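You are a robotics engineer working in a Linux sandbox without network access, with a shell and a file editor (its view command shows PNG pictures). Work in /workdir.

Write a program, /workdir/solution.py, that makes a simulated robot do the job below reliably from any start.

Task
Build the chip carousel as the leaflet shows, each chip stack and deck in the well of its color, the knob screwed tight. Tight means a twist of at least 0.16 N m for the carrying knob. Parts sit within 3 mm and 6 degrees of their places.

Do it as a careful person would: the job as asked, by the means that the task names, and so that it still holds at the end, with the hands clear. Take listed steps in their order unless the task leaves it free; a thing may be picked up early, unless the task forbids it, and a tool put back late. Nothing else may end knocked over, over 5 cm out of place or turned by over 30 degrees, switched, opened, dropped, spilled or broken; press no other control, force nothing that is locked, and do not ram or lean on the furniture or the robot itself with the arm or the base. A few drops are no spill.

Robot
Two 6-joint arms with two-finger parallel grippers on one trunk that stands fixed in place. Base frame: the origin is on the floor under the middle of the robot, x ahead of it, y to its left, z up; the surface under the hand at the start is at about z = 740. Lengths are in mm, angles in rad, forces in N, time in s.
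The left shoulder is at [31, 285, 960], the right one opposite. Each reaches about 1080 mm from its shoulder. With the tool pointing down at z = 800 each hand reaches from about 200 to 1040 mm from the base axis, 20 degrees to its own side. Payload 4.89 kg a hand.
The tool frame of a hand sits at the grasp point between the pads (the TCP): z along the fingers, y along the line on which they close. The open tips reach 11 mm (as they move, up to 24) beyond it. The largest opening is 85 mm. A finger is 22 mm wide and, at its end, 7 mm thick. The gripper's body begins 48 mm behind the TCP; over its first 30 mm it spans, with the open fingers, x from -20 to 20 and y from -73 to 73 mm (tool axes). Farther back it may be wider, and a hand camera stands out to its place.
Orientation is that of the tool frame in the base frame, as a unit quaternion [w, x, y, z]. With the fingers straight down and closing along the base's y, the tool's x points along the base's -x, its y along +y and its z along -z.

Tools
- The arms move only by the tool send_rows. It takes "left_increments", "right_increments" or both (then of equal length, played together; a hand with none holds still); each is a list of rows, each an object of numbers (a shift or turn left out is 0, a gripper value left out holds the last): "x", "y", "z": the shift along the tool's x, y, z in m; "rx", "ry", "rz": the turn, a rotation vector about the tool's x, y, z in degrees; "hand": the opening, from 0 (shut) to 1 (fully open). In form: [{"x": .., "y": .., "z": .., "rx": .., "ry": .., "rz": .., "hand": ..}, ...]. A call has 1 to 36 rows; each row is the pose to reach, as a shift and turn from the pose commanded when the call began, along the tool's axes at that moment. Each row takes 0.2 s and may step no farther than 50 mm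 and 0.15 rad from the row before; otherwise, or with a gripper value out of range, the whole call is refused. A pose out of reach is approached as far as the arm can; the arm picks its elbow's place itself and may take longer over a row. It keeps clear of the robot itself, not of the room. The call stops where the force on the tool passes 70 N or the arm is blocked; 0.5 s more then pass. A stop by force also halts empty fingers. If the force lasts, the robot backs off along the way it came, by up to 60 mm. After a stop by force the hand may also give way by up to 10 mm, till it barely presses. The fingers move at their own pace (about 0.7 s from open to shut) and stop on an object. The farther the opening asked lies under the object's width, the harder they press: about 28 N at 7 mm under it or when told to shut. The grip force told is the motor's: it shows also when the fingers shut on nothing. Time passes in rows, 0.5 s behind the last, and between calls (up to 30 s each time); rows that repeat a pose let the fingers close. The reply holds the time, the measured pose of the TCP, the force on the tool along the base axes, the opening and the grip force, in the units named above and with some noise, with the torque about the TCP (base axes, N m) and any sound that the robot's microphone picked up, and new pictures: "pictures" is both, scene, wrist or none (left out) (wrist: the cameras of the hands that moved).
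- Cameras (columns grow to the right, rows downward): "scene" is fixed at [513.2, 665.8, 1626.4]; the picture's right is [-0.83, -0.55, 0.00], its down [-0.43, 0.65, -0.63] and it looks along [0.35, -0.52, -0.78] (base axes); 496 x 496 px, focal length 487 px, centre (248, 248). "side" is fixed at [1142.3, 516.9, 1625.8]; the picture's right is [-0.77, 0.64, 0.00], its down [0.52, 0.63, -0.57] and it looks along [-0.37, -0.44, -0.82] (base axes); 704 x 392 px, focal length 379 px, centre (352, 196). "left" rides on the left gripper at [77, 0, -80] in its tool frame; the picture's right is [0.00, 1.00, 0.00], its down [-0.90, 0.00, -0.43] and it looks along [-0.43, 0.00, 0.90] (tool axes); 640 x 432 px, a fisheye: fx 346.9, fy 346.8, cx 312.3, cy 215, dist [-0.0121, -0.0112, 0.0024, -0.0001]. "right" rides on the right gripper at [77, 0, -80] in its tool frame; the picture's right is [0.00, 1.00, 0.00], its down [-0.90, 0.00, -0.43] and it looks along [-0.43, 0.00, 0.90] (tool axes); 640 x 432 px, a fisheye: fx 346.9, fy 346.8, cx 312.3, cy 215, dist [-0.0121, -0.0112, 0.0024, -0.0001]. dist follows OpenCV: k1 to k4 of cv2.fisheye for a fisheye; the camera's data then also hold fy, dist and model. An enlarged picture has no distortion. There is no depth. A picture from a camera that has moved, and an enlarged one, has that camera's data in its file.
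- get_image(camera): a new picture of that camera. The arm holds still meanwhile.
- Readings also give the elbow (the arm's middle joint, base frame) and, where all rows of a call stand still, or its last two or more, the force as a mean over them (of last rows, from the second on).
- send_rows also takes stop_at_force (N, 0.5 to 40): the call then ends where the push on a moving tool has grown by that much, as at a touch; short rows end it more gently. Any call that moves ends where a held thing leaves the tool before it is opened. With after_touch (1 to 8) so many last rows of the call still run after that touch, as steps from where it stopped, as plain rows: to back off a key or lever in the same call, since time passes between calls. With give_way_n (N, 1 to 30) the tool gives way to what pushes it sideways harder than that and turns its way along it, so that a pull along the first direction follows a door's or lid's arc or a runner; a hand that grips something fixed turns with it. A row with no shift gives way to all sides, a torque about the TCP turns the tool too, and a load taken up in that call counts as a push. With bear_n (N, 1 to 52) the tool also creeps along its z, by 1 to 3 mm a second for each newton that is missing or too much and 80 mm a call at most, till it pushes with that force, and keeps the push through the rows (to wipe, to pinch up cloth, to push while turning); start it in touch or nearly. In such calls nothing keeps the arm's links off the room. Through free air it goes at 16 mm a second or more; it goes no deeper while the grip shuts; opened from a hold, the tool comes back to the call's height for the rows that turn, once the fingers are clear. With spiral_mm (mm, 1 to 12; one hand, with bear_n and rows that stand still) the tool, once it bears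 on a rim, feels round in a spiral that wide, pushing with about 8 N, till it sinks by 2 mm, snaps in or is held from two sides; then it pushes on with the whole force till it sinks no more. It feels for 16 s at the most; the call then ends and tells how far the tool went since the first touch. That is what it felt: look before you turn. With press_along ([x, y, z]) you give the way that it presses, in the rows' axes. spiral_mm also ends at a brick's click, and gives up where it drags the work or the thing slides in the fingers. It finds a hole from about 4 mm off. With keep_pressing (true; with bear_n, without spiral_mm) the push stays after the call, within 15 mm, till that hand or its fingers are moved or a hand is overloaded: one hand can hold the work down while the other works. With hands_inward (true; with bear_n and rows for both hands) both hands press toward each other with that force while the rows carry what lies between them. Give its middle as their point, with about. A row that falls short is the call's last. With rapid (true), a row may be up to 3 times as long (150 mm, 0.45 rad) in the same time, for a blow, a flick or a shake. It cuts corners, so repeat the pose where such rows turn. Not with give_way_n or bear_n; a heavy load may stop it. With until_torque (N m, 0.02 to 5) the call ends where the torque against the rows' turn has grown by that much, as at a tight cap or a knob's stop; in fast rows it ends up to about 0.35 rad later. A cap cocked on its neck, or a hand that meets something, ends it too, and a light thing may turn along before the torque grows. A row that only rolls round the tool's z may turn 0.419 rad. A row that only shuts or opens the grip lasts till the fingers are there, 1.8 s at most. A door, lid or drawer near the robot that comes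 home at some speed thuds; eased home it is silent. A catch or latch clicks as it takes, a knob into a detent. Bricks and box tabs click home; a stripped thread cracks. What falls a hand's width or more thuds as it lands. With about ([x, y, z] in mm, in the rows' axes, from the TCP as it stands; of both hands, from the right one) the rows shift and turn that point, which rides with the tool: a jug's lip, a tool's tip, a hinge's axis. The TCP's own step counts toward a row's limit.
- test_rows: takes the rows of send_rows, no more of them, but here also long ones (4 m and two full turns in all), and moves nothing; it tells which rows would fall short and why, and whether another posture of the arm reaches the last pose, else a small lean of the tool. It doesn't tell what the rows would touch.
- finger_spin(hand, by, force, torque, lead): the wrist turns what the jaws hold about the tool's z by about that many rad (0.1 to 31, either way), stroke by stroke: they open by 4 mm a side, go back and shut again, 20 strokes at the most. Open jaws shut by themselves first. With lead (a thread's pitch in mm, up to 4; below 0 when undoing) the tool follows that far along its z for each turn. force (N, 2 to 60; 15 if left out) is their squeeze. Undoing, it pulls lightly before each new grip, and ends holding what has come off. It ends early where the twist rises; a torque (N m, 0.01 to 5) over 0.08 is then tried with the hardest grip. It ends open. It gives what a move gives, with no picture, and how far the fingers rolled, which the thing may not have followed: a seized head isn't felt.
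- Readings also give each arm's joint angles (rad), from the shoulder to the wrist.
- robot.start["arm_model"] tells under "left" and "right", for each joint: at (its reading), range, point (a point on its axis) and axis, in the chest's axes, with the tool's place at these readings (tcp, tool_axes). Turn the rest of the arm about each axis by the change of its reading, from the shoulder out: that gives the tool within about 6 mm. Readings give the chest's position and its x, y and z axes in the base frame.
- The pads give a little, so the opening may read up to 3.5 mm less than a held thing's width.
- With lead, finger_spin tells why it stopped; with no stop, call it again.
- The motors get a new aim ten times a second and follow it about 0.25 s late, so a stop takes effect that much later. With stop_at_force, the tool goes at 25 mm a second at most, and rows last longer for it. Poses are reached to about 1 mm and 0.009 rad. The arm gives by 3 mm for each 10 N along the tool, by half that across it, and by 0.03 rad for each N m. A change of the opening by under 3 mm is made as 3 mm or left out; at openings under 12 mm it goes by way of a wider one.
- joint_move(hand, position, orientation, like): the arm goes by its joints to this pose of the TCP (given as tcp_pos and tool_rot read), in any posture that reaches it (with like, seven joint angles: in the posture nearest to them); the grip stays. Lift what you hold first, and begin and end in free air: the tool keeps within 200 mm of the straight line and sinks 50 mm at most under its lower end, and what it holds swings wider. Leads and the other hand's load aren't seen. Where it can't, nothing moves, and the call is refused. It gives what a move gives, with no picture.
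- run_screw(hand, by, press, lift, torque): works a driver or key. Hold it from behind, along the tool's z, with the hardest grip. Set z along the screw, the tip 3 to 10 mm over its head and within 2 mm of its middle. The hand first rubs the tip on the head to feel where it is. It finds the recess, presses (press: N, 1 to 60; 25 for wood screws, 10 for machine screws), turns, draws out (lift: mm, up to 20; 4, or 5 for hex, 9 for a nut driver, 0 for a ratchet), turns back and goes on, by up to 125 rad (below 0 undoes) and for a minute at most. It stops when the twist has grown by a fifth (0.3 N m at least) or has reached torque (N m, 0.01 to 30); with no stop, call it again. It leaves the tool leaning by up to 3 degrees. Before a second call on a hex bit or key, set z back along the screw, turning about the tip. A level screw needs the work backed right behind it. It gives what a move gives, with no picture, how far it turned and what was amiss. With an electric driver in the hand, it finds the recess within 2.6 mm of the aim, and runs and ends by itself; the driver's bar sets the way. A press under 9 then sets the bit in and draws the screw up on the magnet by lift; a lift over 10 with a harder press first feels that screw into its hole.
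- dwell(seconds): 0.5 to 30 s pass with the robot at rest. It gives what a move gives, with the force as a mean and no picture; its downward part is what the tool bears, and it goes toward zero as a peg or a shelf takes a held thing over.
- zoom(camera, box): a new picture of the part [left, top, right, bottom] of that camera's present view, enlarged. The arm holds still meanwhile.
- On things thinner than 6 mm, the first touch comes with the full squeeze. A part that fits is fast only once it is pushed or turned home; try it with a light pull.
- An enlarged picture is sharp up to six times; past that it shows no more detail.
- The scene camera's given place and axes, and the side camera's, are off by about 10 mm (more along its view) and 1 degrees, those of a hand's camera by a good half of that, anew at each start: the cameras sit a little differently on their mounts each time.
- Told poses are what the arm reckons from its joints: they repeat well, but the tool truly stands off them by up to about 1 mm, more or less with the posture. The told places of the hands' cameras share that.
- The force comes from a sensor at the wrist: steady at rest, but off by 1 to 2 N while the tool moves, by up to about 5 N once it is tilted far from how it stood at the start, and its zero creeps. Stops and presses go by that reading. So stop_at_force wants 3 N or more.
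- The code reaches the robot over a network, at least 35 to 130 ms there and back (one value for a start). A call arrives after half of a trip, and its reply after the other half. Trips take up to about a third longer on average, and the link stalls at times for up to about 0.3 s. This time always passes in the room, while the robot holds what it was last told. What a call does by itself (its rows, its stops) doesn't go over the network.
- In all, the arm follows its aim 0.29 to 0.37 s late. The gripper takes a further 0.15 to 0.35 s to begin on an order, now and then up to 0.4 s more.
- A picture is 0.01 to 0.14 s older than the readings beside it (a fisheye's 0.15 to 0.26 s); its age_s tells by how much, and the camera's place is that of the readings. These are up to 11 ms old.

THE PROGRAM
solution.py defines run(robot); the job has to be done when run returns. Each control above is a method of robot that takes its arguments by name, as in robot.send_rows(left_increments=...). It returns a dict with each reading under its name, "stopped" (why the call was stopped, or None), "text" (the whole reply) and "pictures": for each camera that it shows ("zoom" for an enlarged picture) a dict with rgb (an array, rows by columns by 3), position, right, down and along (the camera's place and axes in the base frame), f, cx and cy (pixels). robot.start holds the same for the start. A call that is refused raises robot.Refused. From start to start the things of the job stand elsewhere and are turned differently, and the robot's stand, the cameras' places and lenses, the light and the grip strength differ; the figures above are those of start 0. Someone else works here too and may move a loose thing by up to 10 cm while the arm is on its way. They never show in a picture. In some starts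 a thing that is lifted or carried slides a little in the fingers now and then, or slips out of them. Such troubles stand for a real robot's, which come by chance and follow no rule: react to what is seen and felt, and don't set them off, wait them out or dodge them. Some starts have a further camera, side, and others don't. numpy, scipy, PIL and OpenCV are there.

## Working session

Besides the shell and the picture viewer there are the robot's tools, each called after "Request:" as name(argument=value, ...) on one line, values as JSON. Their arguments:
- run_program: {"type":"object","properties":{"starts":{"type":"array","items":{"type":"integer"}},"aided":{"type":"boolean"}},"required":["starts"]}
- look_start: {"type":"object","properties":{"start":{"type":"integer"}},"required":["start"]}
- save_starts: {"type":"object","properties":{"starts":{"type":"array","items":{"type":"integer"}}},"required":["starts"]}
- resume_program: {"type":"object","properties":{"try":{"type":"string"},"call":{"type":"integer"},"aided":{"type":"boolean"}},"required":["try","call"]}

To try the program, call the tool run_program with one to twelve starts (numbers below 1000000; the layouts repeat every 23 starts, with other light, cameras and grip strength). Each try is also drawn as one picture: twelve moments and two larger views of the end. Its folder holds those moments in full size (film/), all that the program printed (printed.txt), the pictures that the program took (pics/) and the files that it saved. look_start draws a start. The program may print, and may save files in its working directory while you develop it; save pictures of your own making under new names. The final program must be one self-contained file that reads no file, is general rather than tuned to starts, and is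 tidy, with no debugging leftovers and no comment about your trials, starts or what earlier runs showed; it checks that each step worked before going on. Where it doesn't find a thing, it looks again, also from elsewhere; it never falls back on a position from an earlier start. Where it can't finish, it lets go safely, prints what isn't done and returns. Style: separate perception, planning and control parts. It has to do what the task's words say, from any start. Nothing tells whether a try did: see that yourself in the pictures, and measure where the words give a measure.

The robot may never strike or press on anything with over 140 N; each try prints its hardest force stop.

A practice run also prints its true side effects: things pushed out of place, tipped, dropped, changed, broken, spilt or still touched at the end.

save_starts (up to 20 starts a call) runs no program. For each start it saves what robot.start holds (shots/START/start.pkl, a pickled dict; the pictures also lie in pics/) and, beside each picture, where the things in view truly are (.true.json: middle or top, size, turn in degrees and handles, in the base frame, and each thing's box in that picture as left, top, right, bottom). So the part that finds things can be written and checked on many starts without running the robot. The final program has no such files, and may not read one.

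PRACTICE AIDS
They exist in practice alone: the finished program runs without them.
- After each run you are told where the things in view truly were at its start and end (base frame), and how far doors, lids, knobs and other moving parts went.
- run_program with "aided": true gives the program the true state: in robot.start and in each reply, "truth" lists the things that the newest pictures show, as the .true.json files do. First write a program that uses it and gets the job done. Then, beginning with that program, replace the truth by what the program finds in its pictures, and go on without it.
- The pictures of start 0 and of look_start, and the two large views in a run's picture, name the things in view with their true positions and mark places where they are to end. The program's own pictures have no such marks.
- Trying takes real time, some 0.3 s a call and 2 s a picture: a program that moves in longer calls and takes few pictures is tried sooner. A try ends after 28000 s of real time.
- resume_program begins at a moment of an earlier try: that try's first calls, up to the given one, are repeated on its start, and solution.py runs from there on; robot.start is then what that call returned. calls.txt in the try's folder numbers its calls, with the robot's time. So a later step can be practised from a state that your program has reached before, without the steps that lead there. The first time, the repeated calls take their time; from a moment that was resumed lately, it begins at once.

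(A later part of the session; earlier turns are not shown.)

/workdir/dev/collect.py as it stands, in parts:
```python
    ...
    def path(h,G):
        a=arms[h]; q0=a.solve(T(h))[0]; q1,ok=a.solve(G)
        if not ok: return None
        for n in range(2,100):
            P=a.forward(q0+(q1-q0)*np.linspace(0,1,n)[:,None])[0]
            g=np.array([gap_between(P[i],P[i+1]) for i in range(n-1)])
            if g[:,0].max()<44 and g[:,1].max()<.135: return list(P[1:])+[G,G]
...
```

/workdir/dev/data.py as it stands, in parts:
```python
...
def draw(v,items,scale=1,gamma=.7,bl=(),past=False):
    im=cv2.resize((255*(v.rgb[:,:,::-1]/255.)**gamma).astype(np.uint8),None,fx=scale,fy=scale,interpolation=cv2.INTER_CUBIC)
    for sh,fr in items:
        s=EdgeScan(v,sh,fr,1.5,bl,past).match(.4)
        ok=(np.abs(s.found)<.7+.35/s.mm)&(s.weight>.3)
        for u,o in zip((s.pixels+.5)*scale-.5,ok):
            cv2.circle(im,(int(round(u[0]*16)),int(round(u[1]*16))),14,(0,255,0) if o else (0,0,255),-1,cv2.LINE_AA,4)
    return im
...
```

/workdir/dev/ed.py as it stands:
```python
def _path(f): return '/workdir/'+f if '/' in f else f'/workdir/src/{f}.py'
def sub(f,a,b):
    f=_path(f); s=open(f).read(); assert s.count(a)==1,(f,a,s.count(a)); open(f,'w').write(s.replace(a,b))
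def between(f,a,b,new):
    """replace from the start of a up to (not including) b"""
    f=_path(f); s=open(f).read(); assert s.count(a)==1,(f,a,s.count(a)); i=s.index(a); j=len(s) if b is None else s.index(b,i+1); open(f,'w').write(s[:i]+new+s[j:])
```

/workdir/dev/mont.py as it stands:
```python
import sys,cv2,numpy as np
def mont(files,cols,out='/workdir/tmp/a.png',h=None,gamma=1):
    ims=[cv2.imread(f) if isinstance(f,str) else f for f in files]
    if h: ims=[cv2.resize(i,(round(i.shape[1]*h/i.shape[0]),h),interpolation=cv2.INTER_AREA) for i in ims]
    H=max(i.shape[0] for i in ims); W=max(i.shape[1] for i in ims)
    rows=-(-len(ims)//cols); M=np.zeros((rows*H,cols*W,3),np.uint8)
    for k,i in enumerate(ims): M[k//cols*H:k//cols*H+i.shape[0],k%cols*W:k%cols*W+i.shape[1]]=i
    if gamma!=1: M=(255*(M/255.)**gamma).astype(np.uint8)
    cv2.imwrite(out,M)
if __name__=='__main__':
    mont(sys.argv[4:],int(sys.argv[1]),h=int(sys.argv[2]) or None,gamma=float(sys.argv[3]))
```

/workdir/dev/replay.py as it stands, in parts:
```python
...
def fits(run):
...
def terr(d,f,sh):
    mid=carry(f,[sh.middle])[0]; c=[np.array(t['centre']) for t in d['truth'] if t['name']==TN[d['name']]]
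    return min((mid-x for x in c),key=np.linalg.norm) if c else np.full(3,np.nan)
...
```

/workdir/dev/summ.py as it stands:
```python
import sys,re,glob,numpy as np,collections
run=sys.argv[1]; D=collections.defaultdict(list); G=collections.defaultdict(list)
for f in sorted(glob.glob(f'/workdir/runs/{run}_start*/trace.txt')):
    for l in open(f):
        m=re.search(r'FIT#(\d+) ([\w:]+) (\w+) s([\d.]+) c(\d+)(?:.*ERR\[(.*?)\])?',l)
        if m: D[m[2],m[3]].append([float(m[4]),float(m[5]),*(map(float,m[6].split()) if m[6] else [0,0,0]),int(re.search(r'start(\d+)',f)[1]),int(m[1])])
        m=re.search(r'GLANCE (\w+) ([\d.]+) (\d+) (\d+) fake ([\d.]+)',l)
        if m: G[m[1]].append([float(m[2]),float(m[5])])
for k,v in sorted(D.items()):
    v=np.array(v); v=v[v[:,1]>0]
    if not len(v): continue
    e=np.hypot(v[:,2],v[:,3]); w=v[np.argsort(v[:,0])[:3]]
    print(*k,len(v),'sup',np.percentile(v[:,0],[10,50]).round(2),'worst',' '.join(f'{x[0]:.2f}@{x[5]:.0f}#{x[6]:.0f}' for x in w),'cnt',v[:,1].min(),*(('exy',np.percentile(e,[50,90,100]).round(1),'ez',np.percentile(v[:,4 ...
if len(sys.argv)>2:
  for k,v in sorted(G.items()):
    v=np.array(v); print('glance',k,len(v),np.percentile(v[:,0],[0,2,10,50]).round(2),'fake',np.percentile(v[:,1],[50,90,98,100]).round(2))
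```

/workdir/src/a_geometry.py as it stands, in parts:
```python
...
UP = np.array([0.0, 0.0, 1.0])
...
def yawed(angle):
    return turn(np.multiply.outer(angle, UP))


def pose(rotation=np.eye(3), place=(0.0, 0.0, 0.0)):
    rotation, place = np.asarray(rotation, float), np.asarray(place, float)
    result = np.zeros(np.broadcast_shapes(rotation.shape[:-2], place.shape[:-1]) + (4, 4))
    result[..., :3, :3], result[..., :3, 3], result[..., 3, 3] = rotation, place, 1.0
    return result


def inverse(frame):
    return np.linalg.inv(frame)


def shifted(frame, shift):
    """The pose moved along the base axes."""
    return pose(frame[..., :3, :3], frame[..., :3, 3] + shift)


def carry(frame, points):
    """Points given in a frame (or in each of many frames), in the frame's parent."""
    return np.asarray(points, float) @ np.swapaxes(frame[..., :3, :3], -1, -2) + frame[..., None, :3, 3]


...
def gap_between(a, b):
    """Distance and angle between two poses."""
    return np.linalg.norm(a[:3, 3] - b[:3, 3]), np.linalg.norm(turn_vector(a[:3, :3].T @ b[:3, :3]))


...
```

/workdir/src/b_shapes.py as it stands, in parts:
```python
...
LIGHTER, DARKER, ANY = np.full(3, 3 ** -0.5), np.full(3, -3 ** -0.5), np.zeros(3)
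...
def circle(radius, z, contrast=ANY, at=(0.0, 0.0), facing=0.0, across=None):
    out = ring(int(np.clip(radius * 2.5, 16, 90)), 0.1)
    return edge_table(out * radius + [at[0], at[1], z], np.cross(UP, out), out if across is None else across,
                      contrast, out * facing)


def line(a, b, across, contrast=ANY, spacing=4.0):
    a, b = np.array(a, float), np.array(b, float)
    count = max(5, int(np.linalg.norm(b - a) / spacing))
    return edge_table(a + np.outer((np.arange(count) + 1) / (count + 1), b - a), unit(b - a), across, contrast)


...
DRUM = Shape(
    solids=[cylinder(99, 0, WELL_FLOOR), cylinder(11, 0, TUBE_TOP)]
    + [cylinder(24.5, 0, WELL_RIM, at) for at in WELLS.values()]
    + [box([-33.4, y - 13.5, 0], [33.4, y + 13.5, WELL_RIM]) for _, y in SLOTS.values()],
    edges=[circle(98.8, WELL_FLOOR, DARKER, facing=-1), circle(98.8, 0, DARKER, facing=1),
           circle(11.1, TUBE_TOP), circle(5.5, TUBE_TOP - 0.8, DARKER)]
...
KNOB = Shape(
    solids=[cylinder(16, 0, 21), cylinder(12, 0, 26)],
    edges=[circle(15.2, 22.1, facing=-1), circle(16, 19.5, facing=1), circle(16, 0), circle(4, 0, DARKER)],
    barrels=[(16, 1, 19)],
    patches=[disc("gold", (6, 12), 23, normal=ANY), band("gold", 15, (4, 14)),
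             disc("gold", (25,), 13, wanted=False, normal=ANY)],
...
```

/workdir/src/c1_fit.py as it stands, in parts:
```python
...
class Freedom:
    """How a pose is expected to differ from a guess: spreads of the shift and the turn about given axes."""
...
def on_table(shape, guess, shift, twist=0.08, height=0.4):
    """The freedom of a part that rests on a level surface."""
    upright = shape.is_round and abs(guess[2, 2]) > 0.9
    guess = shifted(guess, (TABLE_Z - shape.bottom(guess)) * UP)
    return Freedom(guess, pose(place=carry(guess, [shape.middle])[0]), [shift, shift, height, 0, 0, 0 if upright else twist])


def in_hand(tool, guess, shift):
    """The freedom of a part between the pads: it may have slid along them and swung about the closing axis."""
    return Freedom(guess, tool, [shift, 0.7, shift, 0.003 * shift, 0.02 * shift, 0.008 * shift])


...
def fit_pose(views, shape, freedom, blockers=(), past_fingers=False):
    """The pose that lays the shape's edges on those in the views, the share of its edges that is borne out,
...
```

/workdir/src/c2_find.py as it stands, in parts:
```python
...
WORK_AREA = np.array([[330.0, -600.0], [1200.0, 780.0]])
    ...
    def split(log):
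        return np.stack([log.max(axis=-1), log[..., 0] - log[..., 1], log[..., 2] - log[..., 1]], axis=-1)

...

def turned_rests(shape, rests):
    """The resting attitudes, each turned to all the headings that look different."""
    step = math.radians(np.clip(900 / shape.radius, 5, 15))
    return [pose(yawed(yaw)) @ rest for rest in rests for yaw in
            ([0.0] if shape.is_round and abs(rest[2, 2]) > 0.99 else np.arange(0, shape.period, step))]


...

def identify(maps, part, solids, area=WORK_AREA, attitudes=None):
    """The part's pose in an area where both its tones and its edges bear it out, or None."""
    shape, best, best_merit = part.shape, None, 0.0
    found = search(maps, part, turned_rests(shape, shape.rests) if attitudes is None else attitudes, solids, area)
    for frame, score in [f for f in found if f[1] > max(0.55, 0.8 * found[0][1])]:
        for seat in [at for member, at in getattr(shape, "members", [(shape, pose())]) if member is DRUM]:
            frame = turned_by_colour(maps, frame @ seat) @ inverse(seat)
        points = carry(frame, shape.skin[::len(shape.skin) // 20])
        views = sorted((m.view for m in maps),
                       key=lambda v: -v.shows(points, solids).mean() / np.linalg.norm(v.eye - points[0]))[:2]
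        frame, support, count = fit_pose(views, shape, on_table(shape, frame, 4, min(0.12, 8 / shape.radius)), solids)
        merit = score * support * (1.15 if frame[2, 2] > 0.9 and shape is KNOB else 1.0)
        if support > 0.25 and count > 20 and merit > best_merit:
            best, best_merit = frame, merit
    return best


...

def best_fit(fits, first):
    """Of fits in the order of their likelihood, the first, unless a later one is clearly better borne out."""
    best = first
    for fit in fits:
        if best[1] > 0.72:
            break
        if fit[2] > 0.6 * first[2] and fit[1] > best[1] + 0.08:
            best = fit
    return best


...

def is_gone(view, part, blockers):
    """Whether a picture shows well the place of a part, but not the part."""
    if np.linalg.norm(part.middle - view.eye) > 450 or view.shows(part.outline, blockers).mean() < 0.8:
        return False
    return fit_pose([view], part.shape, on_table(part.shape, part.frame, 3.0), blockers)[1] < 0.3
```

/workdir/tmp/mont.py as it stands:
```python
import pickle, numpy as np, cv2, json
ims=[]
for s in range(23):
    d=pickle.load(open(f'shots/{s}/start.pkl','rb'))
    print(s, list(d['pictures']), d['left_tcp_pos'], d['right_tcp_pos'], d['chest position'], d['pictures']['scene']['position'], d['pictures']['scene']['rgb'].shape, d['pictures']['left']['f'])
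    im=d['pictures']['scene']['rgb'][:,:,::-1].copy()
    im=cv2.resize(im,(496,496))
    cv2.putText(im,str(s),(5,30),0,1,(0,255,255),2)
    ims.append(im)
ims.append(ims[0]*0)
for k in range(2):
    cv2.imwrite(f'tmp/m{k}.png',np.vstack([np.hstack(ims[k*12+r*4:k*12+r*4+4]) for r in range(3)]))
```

View /workdir/tmp/a.png

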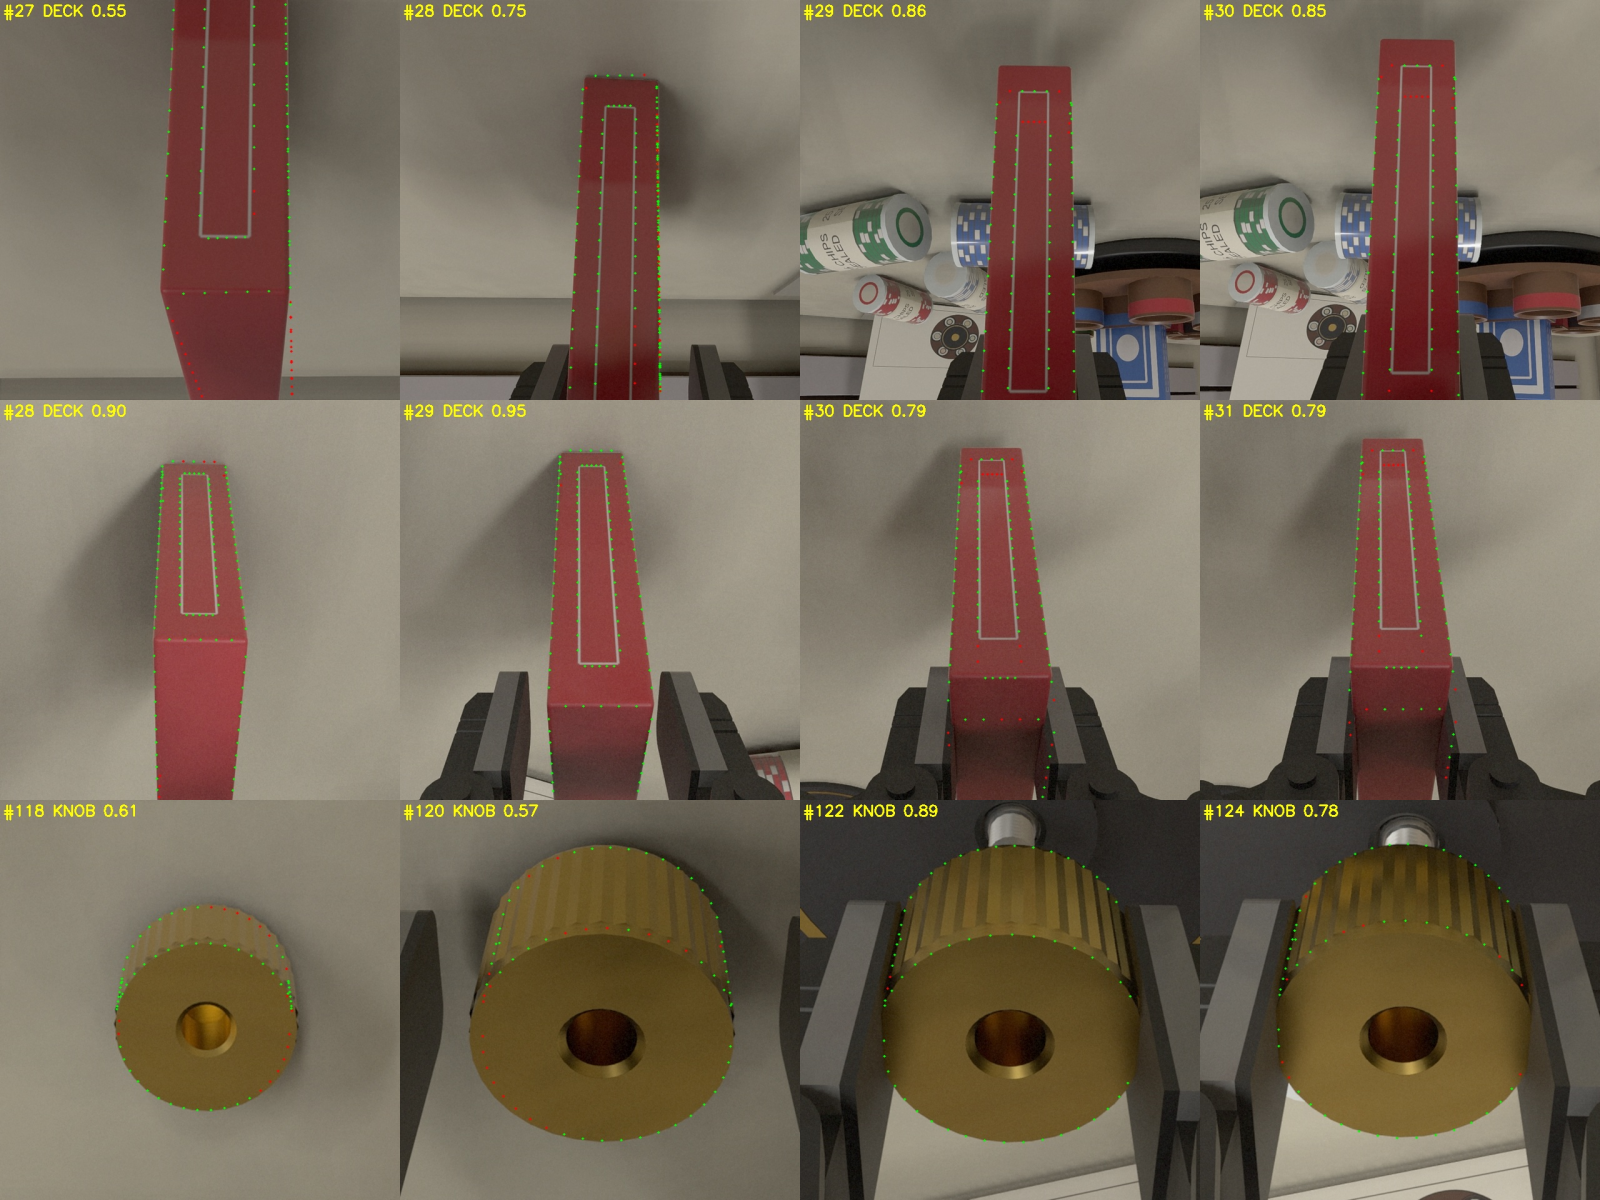

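```bash
cd /workdir; cat dev/data.py | head -40; cat > tmp/t20.py <<'E'
import sys; sys.argv=sys.argv[:1]
exec(open('/workdir/dev/replay.py').read())
F=fits('014_start113'); ims=[]
for n in (118,119,120):
    d=F[n]; v=d['view'](); mid=carry(d['frame'],[KNOB.middle])[0]
    for rest in KNOB.rests[[0,2]]:
        g=shifted(rest,mid-carry(rest,[KNOB.middle])[0])
        f,s,c=fit_pose([v],KNOB,on_table(KNOB,g,2.0),d['bl']); print(n,rest[2,2],round(s,2),c); ims.append(draw(v,[(KNOB,f)],bl=d['bl']))
for n in (111,113):
    d=F[n]; v=d['view'](); mid=carry(d['frame'],[KNOB.middle])[0]
    for rest in KNOB.rests[[0,2]]:
        g=shifted(rest,mid-carry(rest,[KNOB.middle])[0])
        f,s,c=fit_pose([v],KNOB,on_table(KNOB,g,2.0),d['bl']); print(n,rest[2,2],round(s,2),c); ims.append(draw(v,[(KNOB,f)],bl=d['bl']))
mont([ims[i] for i in (1,3,5,6,8,9)],3,h=520)
E
python3 tmp/t20.py
```

```text
import pickle,glob,sys,os,time
sys.path.insert(0,'/workdir/dev')
from mont import mont
for f in sorted(glob.glob('/workdir/src/[a-d]*.py')): exec(compile(open(f).read(),f,'exec'))
np.set_printoptions(precision=2,suppress=True,linewidth=200)
SH={'carousel foot':FOOT,'ball race':RACE,'chip drum':DRUM,'card deck':DECK,'chip stack':STACK,'deck cover':COVER,'carrying knob':KNOB}
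def tframe(t):
    c=np.array(t['centre']); a=math.radians(t['yaw'])
    if t['name']=='chip stack':
        if t['tilt']<45: return pose(yawed(a),c)
        return pose(yawed(a)@turn([np.pi/2,0,0]),[*c[:2],759.4]) if 0 else pose(yawed(a+STACKYAW)@turn([0,np.pi/2,0]),[*c[:2],759.4])
    if t['name']=='card deck': return pose(yawed(a),[*c[:2],785.5])
    return pose(yawed(a),[*c[:2],740])
STACKYAW=np.pi/2
def load(run):
    d=pickle.load(open(run+'/log.pkl','rb')); M={'left':Mount(),'right':Mount()}; V={}
    for l in d['log']:
        if l[1]=='scene': continue
        v=View(l[2],l[3][:3,3],l[4] if l[0].startswith('fing') else 85,M[l[1]]); v.hand=l[1]; v.t=l[4] if len(l)>4 else None; V[l[0]]=v
    return V,M,d['truth']
def blockers(truth,t): return [s.moved(tframe(o)) for o in truth if o['name'] in SH and o['centre']!=t['centre'] for s in SH[o['name']].solids]
def draw(v,items,scale=1,gamma=.7,bl=(),past=False):
    im=cv2.resize((255*(v.rgb[:,:,::-1]/255.)**gamma).astype(np.uint8),None,fx=scale,fy=scale,interpolation=cv2.INTER_CUBIC)
    for sh,fr in items:
        s=EdgeScan(v,sh,fr,1.5,bl,past).match(.4)
        ok=(np.abs(s.found)<.7+.35/s.mm)&(s.weight>.3)
        for u,o in zip((s.pixels+.5)*scale-.5,ok):
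            cv2.circle(im,(int(round(u[0]*16)),int(round(u[1]*16))),14,(0,255,0) if o else (0,0,255),-1,cv2.LINE_AA,4)
    return im
def mdelta(m):
    D=inverse(CAMERA_MOUNT)@m.frame; return np.r_[D[:3,3],turn_vector(D[:3,:3])*1000]
RUNS=sorted(glob.glob('/workdir/runs/007_*'))
def loadcal(run):
    V,M,truth=load(run); mounts=pickle.load(open('/workdir/tmp/mounts.pkl','rb'))
    for h in M: M[h].frame=mounts[run,h]
    return V,M,truth

def allparts():
    return [Part('drum',DRUM),Part('foot',FOOT),Part('leaflet',LEAFLET),Part('cover',COVER)]+[Part(c+' deck',DECK,c) for c in SLOTS]+[Part(c+' stack',STACK,c) for c in('red','blue','green','yellow','black','white')]+[Part('race',RACE),Part('knob',KNOB)]
def leafframe(t): return pose(yawed(math.radians(t['yaw'])),[*t['centre'][:2],740])@pose(place=[0,-96.5,0])
118 1.0 0.57 75
118 -1.0 0.79 88
119 1.0 0.62 73
119 -1.0 0.83 87
120 1.0 0.63 73
120 -1.0 0.76 87
111 1.0 0.74 76
111 -1.0 0.59 89
113 1.0 0.78 72
113 -1.0 0.59 86
```

View /workdir/tmp/a.png

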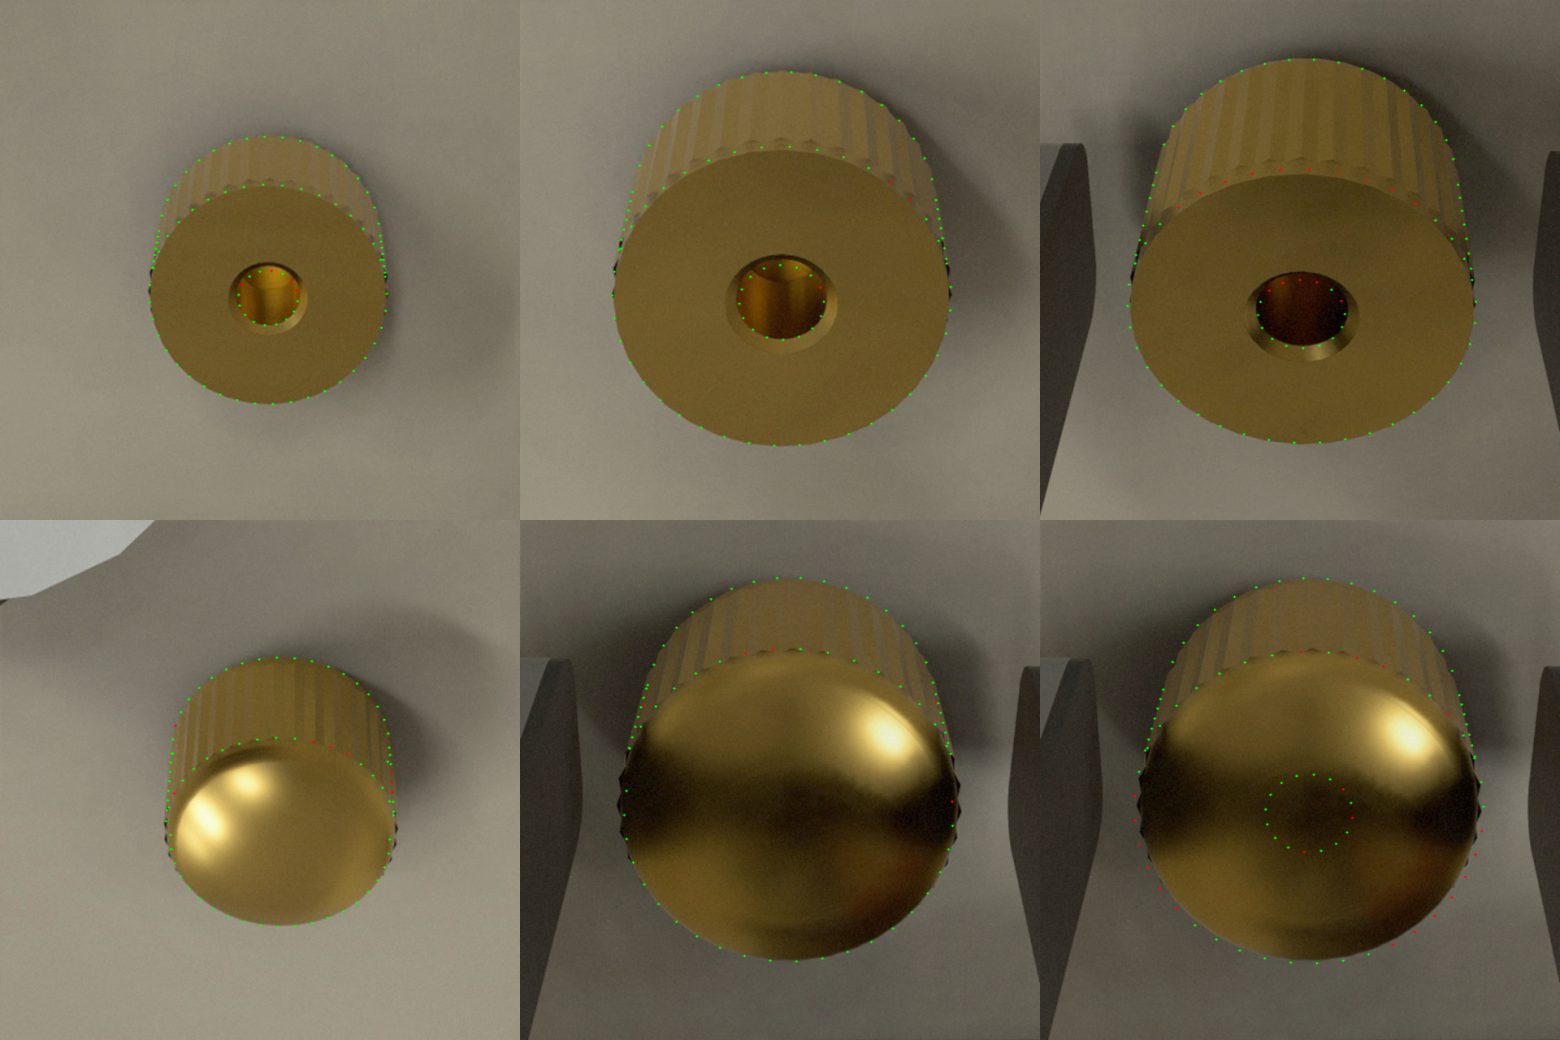

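```bash
cd /workdir; cat > tmp/t21.py <<'E'
import sys; A=sys.argv[1:]; sys.argv=sys.argv[:1]
exec(open('/workdir/dev/replay.py').read())
import collections
R=collections.defaultdict(list); t0=time.process_time()
for run in sorted(glob.glob('/workdir/runs/013_*'))[::2]+sorted(glob.glob('/workdir/runs/012_*'))[:2]:
    F=fits(os.path.basename(run))
    for d in F.values():
        if d['who'].split(':')[0] not in A[0].split(',') or (len(A)>1 and d['name'] not in A[1].split(',')): continue
        v=d['view'](); sh=d['shape']()
        if d['who'].startswith('held'): f,s,c=fit_held(v,sh,inverse(d['tool'])@d['guess'])
        elif d['who'].startswith('seat'): f,s,c=fit_seated(v,sh,d['guess'],d['bl'])
        else: f,s,c=fit_resting(v,sh,d['guess'],5.0 if 'inspect' in d['who'] else 3.0,d['bl'],'inspect' in d['who'])
        if c<20: continue
        e0,e1=terr(d,d['frame'],sh),terr(d,f,sh)
        R[d['who'],d['name']].append([d['support'],s,np.linalg.norm(e0),np.linalg.norm(e1)])
        if np.linalg.norm(e1)>np.linalg.norm(e0)+1 or gap_between(f,d['frame'])[0]>2 or (f[:3,2]@d['frame'][:3,2])<.998: print(run[-12:],d['n'],d['who'],d['name'],round(d['support'],2),round(s,2),c,e0,e1,np.degrees(gap_between(f,d['frame'])[1]).round(1))
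for k,v in sorted(R.items()):
    v=np.array(v); print(*k,len(v),'sup',np.percentile(v[:,0],[0,50]),np.percentile(v[:,1],[0,50]),'err',np.percentile(v[:,2],[50,100]),np.percentile(v[:,3],[50,100]))
print(time.process_time()-t0)
E
python3 - <<'E'
exec(open('/workdir/dev/ed.py').read())
sub('b_shapes','''def line(a, b, across, contrast=ANY, spacing=4.0):
    a, b = np.array(a, float), np.array(b, float)
    count = max(5, int(np.linalg.norm(b - a) / spacing))''','''def line(a, b, across, contrast=ANY, spacing=6.0):
    a, b = np.array(a, float), np.array(b, float)
    count = max(8, int(np.linalg.norm(b - a) / spacing))''')
sub('b_shapes','''    edges=[circle(15.2, 22.1, facing=-1), circle(16, 19.5, facing=1), circle(16, 0), circle(4, 0, DARKER)],''',
'''    edges=[circle(15.2, 22.1, facing=-1), circle(16, 19.5, facing=1), circle(16, 0), circle(5, 0), circle(4, 0.6)],''')
between('c2_find','def best_fit','def is_gone','''def best_fit(fits):
    """Of fits in the order of their likelihood, the first, unless a later one is clearly better borne out."""
    best = fits[0]
    for fit in fits[1:]:
        if fit[2] > 0.6 * fits[0][2] and fit[1] > best[1] + 0.06:
            best = fit
    return best


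def fit_resting(view, shape, guess, shift, blockers, any_attitude=False):
    """Fit a part on the table to a close-up: near the guess, else farther off, else lying another way."""
    def fit(frame, shift):
        return fit_pose([view], shape, on_table(shape, frame, shift, min(0.025, 1.5 / shape.radius) * shift), blockers)

    middle = carry(guess, [shape.middle])[0]
    rests = turned_rests(shape, shape.rests, 2) if any_attitude and len(shape.rests) > 1 else []
    others = [guess] + [shifted(rest, middle - carry(rest, [shape.middle])[0]) for rest in rests]
    return best_fit([fit(guess, shift)] + [fit(fit(frame, 9.0)[0], 1.5) for frame in others])


def fit_held(view, shape, hold):
    """Fit a part between the fingers to a close-up: as it was held, else after a slide."""
    def fit(frame, shift):
        return fit_pose([view], shape, in_hand(view.tool, frame, shift))

    guess = view.tool @ hold
    slides = [fit(shifted(guess, -drop * UP), shift)[0] for drop, shift in ((4, 2.5), (8, 2.5), (4, 5.0), (4, 12.0))]
    return best_fit([fit(guess, 1.5)] + [fit(frame, 1.0) for frame in slides])


def fit_seated(view, shape, guess, blockers):
    """Fit a part that should sit at a place on the carousel, which may have been dragged a little."""
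    def fit(frame, shift):
        spread = [shift, shift, 1.0, 0.02, 0.02, 0.04 * (shape is DRUM)]
        return fit_pose([view], shape, Freedom(frame, pose(place=carry(frame, [shape.middle])[0]), spread), blockers)

    return best_fit([fit(guess, 1.5), fit(fit(guess, 4.0)[0], 1.0)])


''')
sub('c2_find','''def turned_rests(shape, rests):
    """The resting attitudes, each turned to all the headings that look different."""
    step = math.radians(np.clip(900 / shape.radius, 5, 15))
    return [pose(yawed(yaw)) @ rest for rest in rests for yaw in''','''def turned_rests(shape, coarseness=1):
    """The resting attitudes, each turned to all the headings that look different."""
    step = coarseness * math.radians(np.clip(900 / shape.radius, 5, 15))
    return [pose(yawed(yaw)) @ rest for rest in shape.rests for yaw in''')
sub('c2_find','turned_rests(shape, shape.rests, 2)','turned_rests(shape, 2)')
sub('c2_find','''def identify(maps, part, solids, area=WORK_AREA, attitudes=None):''','''def identify(maps, part, solids, area=WORK_AREA):''')
sub('c2_find','''turned_rests(shape, shape.rests) if attitudes is None else attitudes, solids, area)''','''turned_rests(shape), solids, area)''')
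E
cat > tmp/t22.py <<'E'
import sys; sys.argv=sys.argv[:1]
exec(open('/workdir/dev/replay.py').read())
ims=[]
for run,ns in (('014_start109',(29,30)),('014_start112',(30,31)),('014_start113',(118,111))):
    F=fits(run)
    for n in ns:
        d=F[n]; v=d['view'](); sh=d['shape']()
        f,s,c=fit_held(v,sh,inverse(d['tool'])@d['guess']) if d['who'].startswith('held') else fit_resting(v,sh,d['guess'],5.0,d['bl'],True)
        print(run,n,round(s,2),c,(f-d['guess'])[:3,3],f[2,2].round(2)); ims.append(draw(v,[(sh,f)],bl=d['bl']))
mont(ims,3,h=420)
E
python3 tmp/t22.py; python3 tmp/t21.py held & python3 tmp/t21.py rest DECK,KNOB > tmp/o2.txt; wait; cat tmp/o2.txt
```

```text
014_start109 29 0.95 78 [-1.02  2.31 -3.72] 1.0
014_start109 30 0.95 80 [-0.38 -0.04 -8.72] 1.0
014_start112 30 0.95 97 [ 0.65  0.04 -5.66] 1.0
014_start112 31 0.95 98 [-0.13 -0.55 -7.8 ] 1.0
014_start113 118 0.82 106 [-2.59  0.49 26.18] -1.0
014_start113 111 0.73 78 [ 2.08  1.02 -0.43] 1.0
held:measure_hold COVER 18 sup [0.85 0.89] [0.84 0.87] err [0.76 1.39] [0.77 1.39]
held:measure_hold DECK 34 sup [0.8  0.92] [0.77 0.93] err [1.25 2.81] [1.28 2.87]
held:measure_hold DRUM 22 sup [0.72 0.81] [0.76 0.81] err [1.04 2.28] [1.07 2.28]
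held:measure_hold KNOB 17 sup [0.76 0.86] [0.8  0.86] err [1.05 2.28] [1.06 2.36]
held:measure_hold RACE 21 sup [0.67 0.78] [0.69 0.78] err [0.94 2.02] [0.94 1.99]
held:measure_hold STACK 148 sup [0.58 0.86] [0.58 0.86] err [1.08 3.25] [1.09 3.25]
172.408829153
/013_start31 33 rest:measure DECK 0.75 0.89 121 [ 0.92 -0.83  1.75] [ 0.44 -0.69 -1.73] 0.2
/013_start58 111 rest:measure KNOB 0.09 0.1 73 [66.78 63.39  0.21] [70.34 60.    0.23] 0.0
rest:inspect DECK 16 sup [0.75 0.88] [0.73 0.86] err [1.3  1.81] [1.15 1.72]
rest:inspect KNOB 9 sup [0.7  0.72] [0.68 0.72] err [0.47 1.31] [0.47 1.32]
rest:measure DECK 36 sup [0.75 0.93] [0.86 0.93] err [1.07 2.16] [1.03 2.45]
rest:measure KNOB 20 sup [0.09 0.76] [0.1  0.76] err [ 0.81 92.07] [ 0.81 92.46]
98.884226011
```

View /workdir/tmp/a.png

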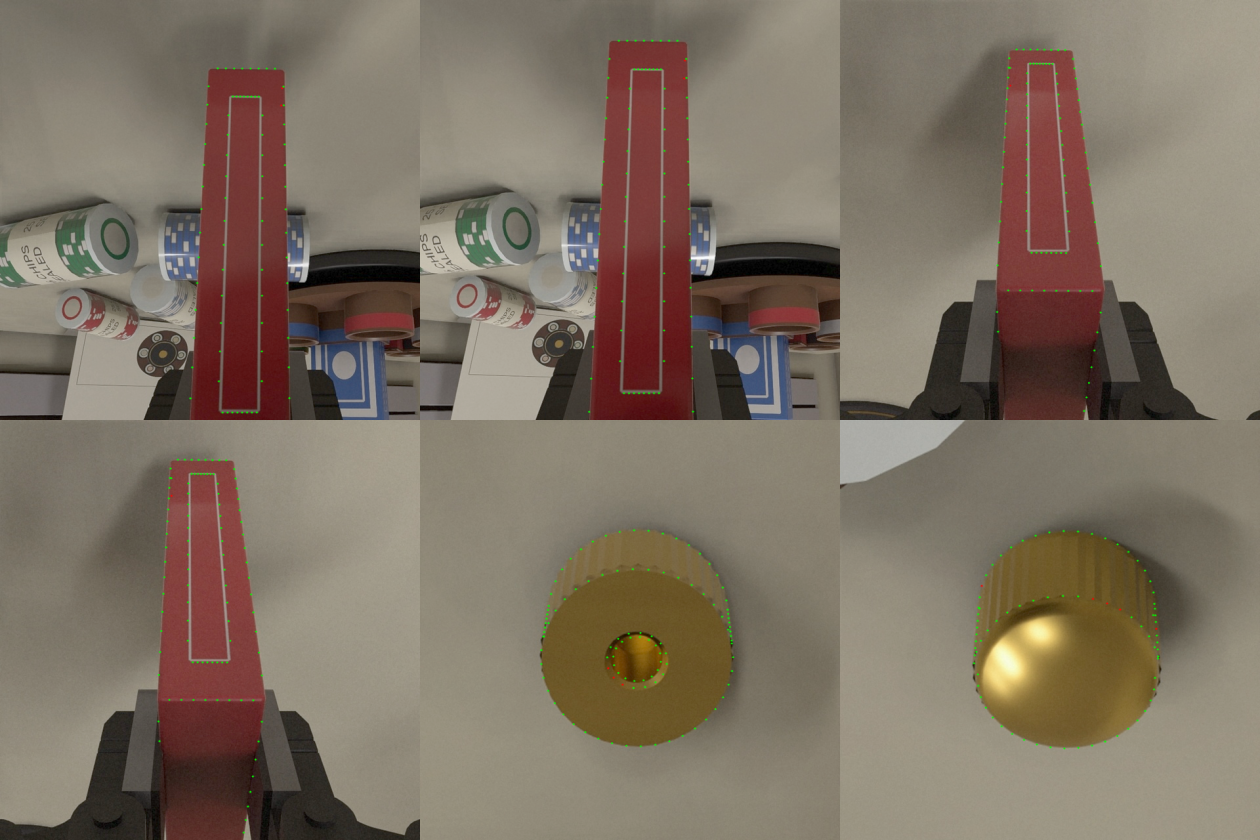

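```bash
cd /workdir; cat > tmp/t23.py <<'E'
import sys; sys.argv=sys.argv[:1]
exec(open('/workdir/dev/replay.py').read())
out=[]
for run in sorted(glob.glob('/workdir/runs/01[34]_*')):
    F=fits(os.path.basename(run))
    for d in F.values():
        if d['who']=='rest:inspect' and d['name']=='KNOB' and d['support']>.5:
            v=d['view'](); mid=carry(d['frame'],[KNOB.middle])[0]; r=[]
            for rest in KNOB.rests[[0,2]]:
                g=shifted(rest,mid-carry(rest,[KNOB.middle])[0])
                r.append(fit_pose([v],KNOB,on_table(KNOB,fit_pose([v],KNOB,on_table(KNOB,g,9.0),d['bl'])[0],1.5),d['bl'])[1])
            out.append(r)
print(np.array(out).T); print(np.sort(np.diff(out).ravel()))
E
python3 tmp/t23.py; grep -B3 -A14 "^!! pick the cover" runs/014_start114/trace.txt | cut -c1-170 | head -40
```

```text
[[0.72 0.83 0.72 0.72 0.72 0.69 0.7  0.75 0.79 0.68 0.69 0.73 0.75 0.72 0.75 0.68 0.73 0.55 0.73 0.71 0.79 0.79 0.75 0.66]
 [0.48 0.55 0.55 0.42 0.56 0.55 0.45 0.55 0.55 0.46 0.51 0.61 0.53 0.55 0.54 0.55 0.52 0.83 0.58 0.57 0.55 0.58 0.55 0.51]]
[-0.3  -0.27 -0.25 -0.24 -0.24 -0.24 -0.22 -0.22 -0.22 -0.21 -0.21 -0.2  -0.2  -0.18 -0.17 -0.17 -0.16 -0.15 -0.15 -0.14 -0.14 -0.13 -0.12  0.27]
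```

```bash
cd /workdir; grep -h "gone\|^!!" runs/014_start114/trace.txt runs/014_start117/trace.txt| cut -c1-170; python3 dev/summ.py 014 g | grep glance; N=$(grep "FIT.*gone" runs/014_start114/trace.txt | sed 's/.*FIT#\([0-9]*\).*/\1/'); python3 dev/mont.py 2 432 1 $(for n in $N; do printf "runs/014_start114/fit%03d.jpg " $n; done)
```

```text
  FIT#51 gone COVER s0.15 c224 at[844.1 201.5 747.9] d[ 2.7 -3.4 -0.1] r[0. 0. 0.] 
!! set_down the cover isn't where it was
  FIT#57 gone COVER s0.21 c214 at[843.6 202.7 747.9] d[ 2.9 -4.6 -0.1] r[0. 0. 0.] 
!! set_down the cover isn't where it was
!! pick the ball race isn't where it was
glance black_stack 31 [0.51 0.6  0.67 0.76] fake [0.19 0.29 0.57 0.64]
glance blue_deck 4 [0.67 0.67 0.68 0.73] fake [0.35 0.48 0.51 0.52]
glance blue_stack 28 [0.53 0.55 0.64 0.77] fake [0.19 0.3  0.36 0.37]
glance cover 26 [0.15 0.18 0.32 0.56] fake [0.1  0.21 0.23 0.23]
glance drum 5 [0.48 0.48 0.48 0.58] fake [0.2  0.26 0.28 0.28]
glance green_stack 43 [0.61 0.64 0.71 0.82] fake [0.21 0.33 0.47 0.53]
glance knob 67 [0.37 0.56 0.69 0.79] fake [0.12 0.38 0.48 0.67]
glance red_deck 2 [0.8  0.8  0.81 0.84] fake [0.15 0.16 0.16 0.16]
glance red_stack 35 [0.46 0.56 0.66 0.77] fake [0.29 0.36 0.53 0.54]
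glance white_stack 13 [0.54 0.54 0.56 0.64] fake [0.14 0.27 0.38 0.41]
glance yellow_stack 31 [0.45 0.5  0.55 0.7 ] fake [0.15 0.26 0.44 0.46]
```

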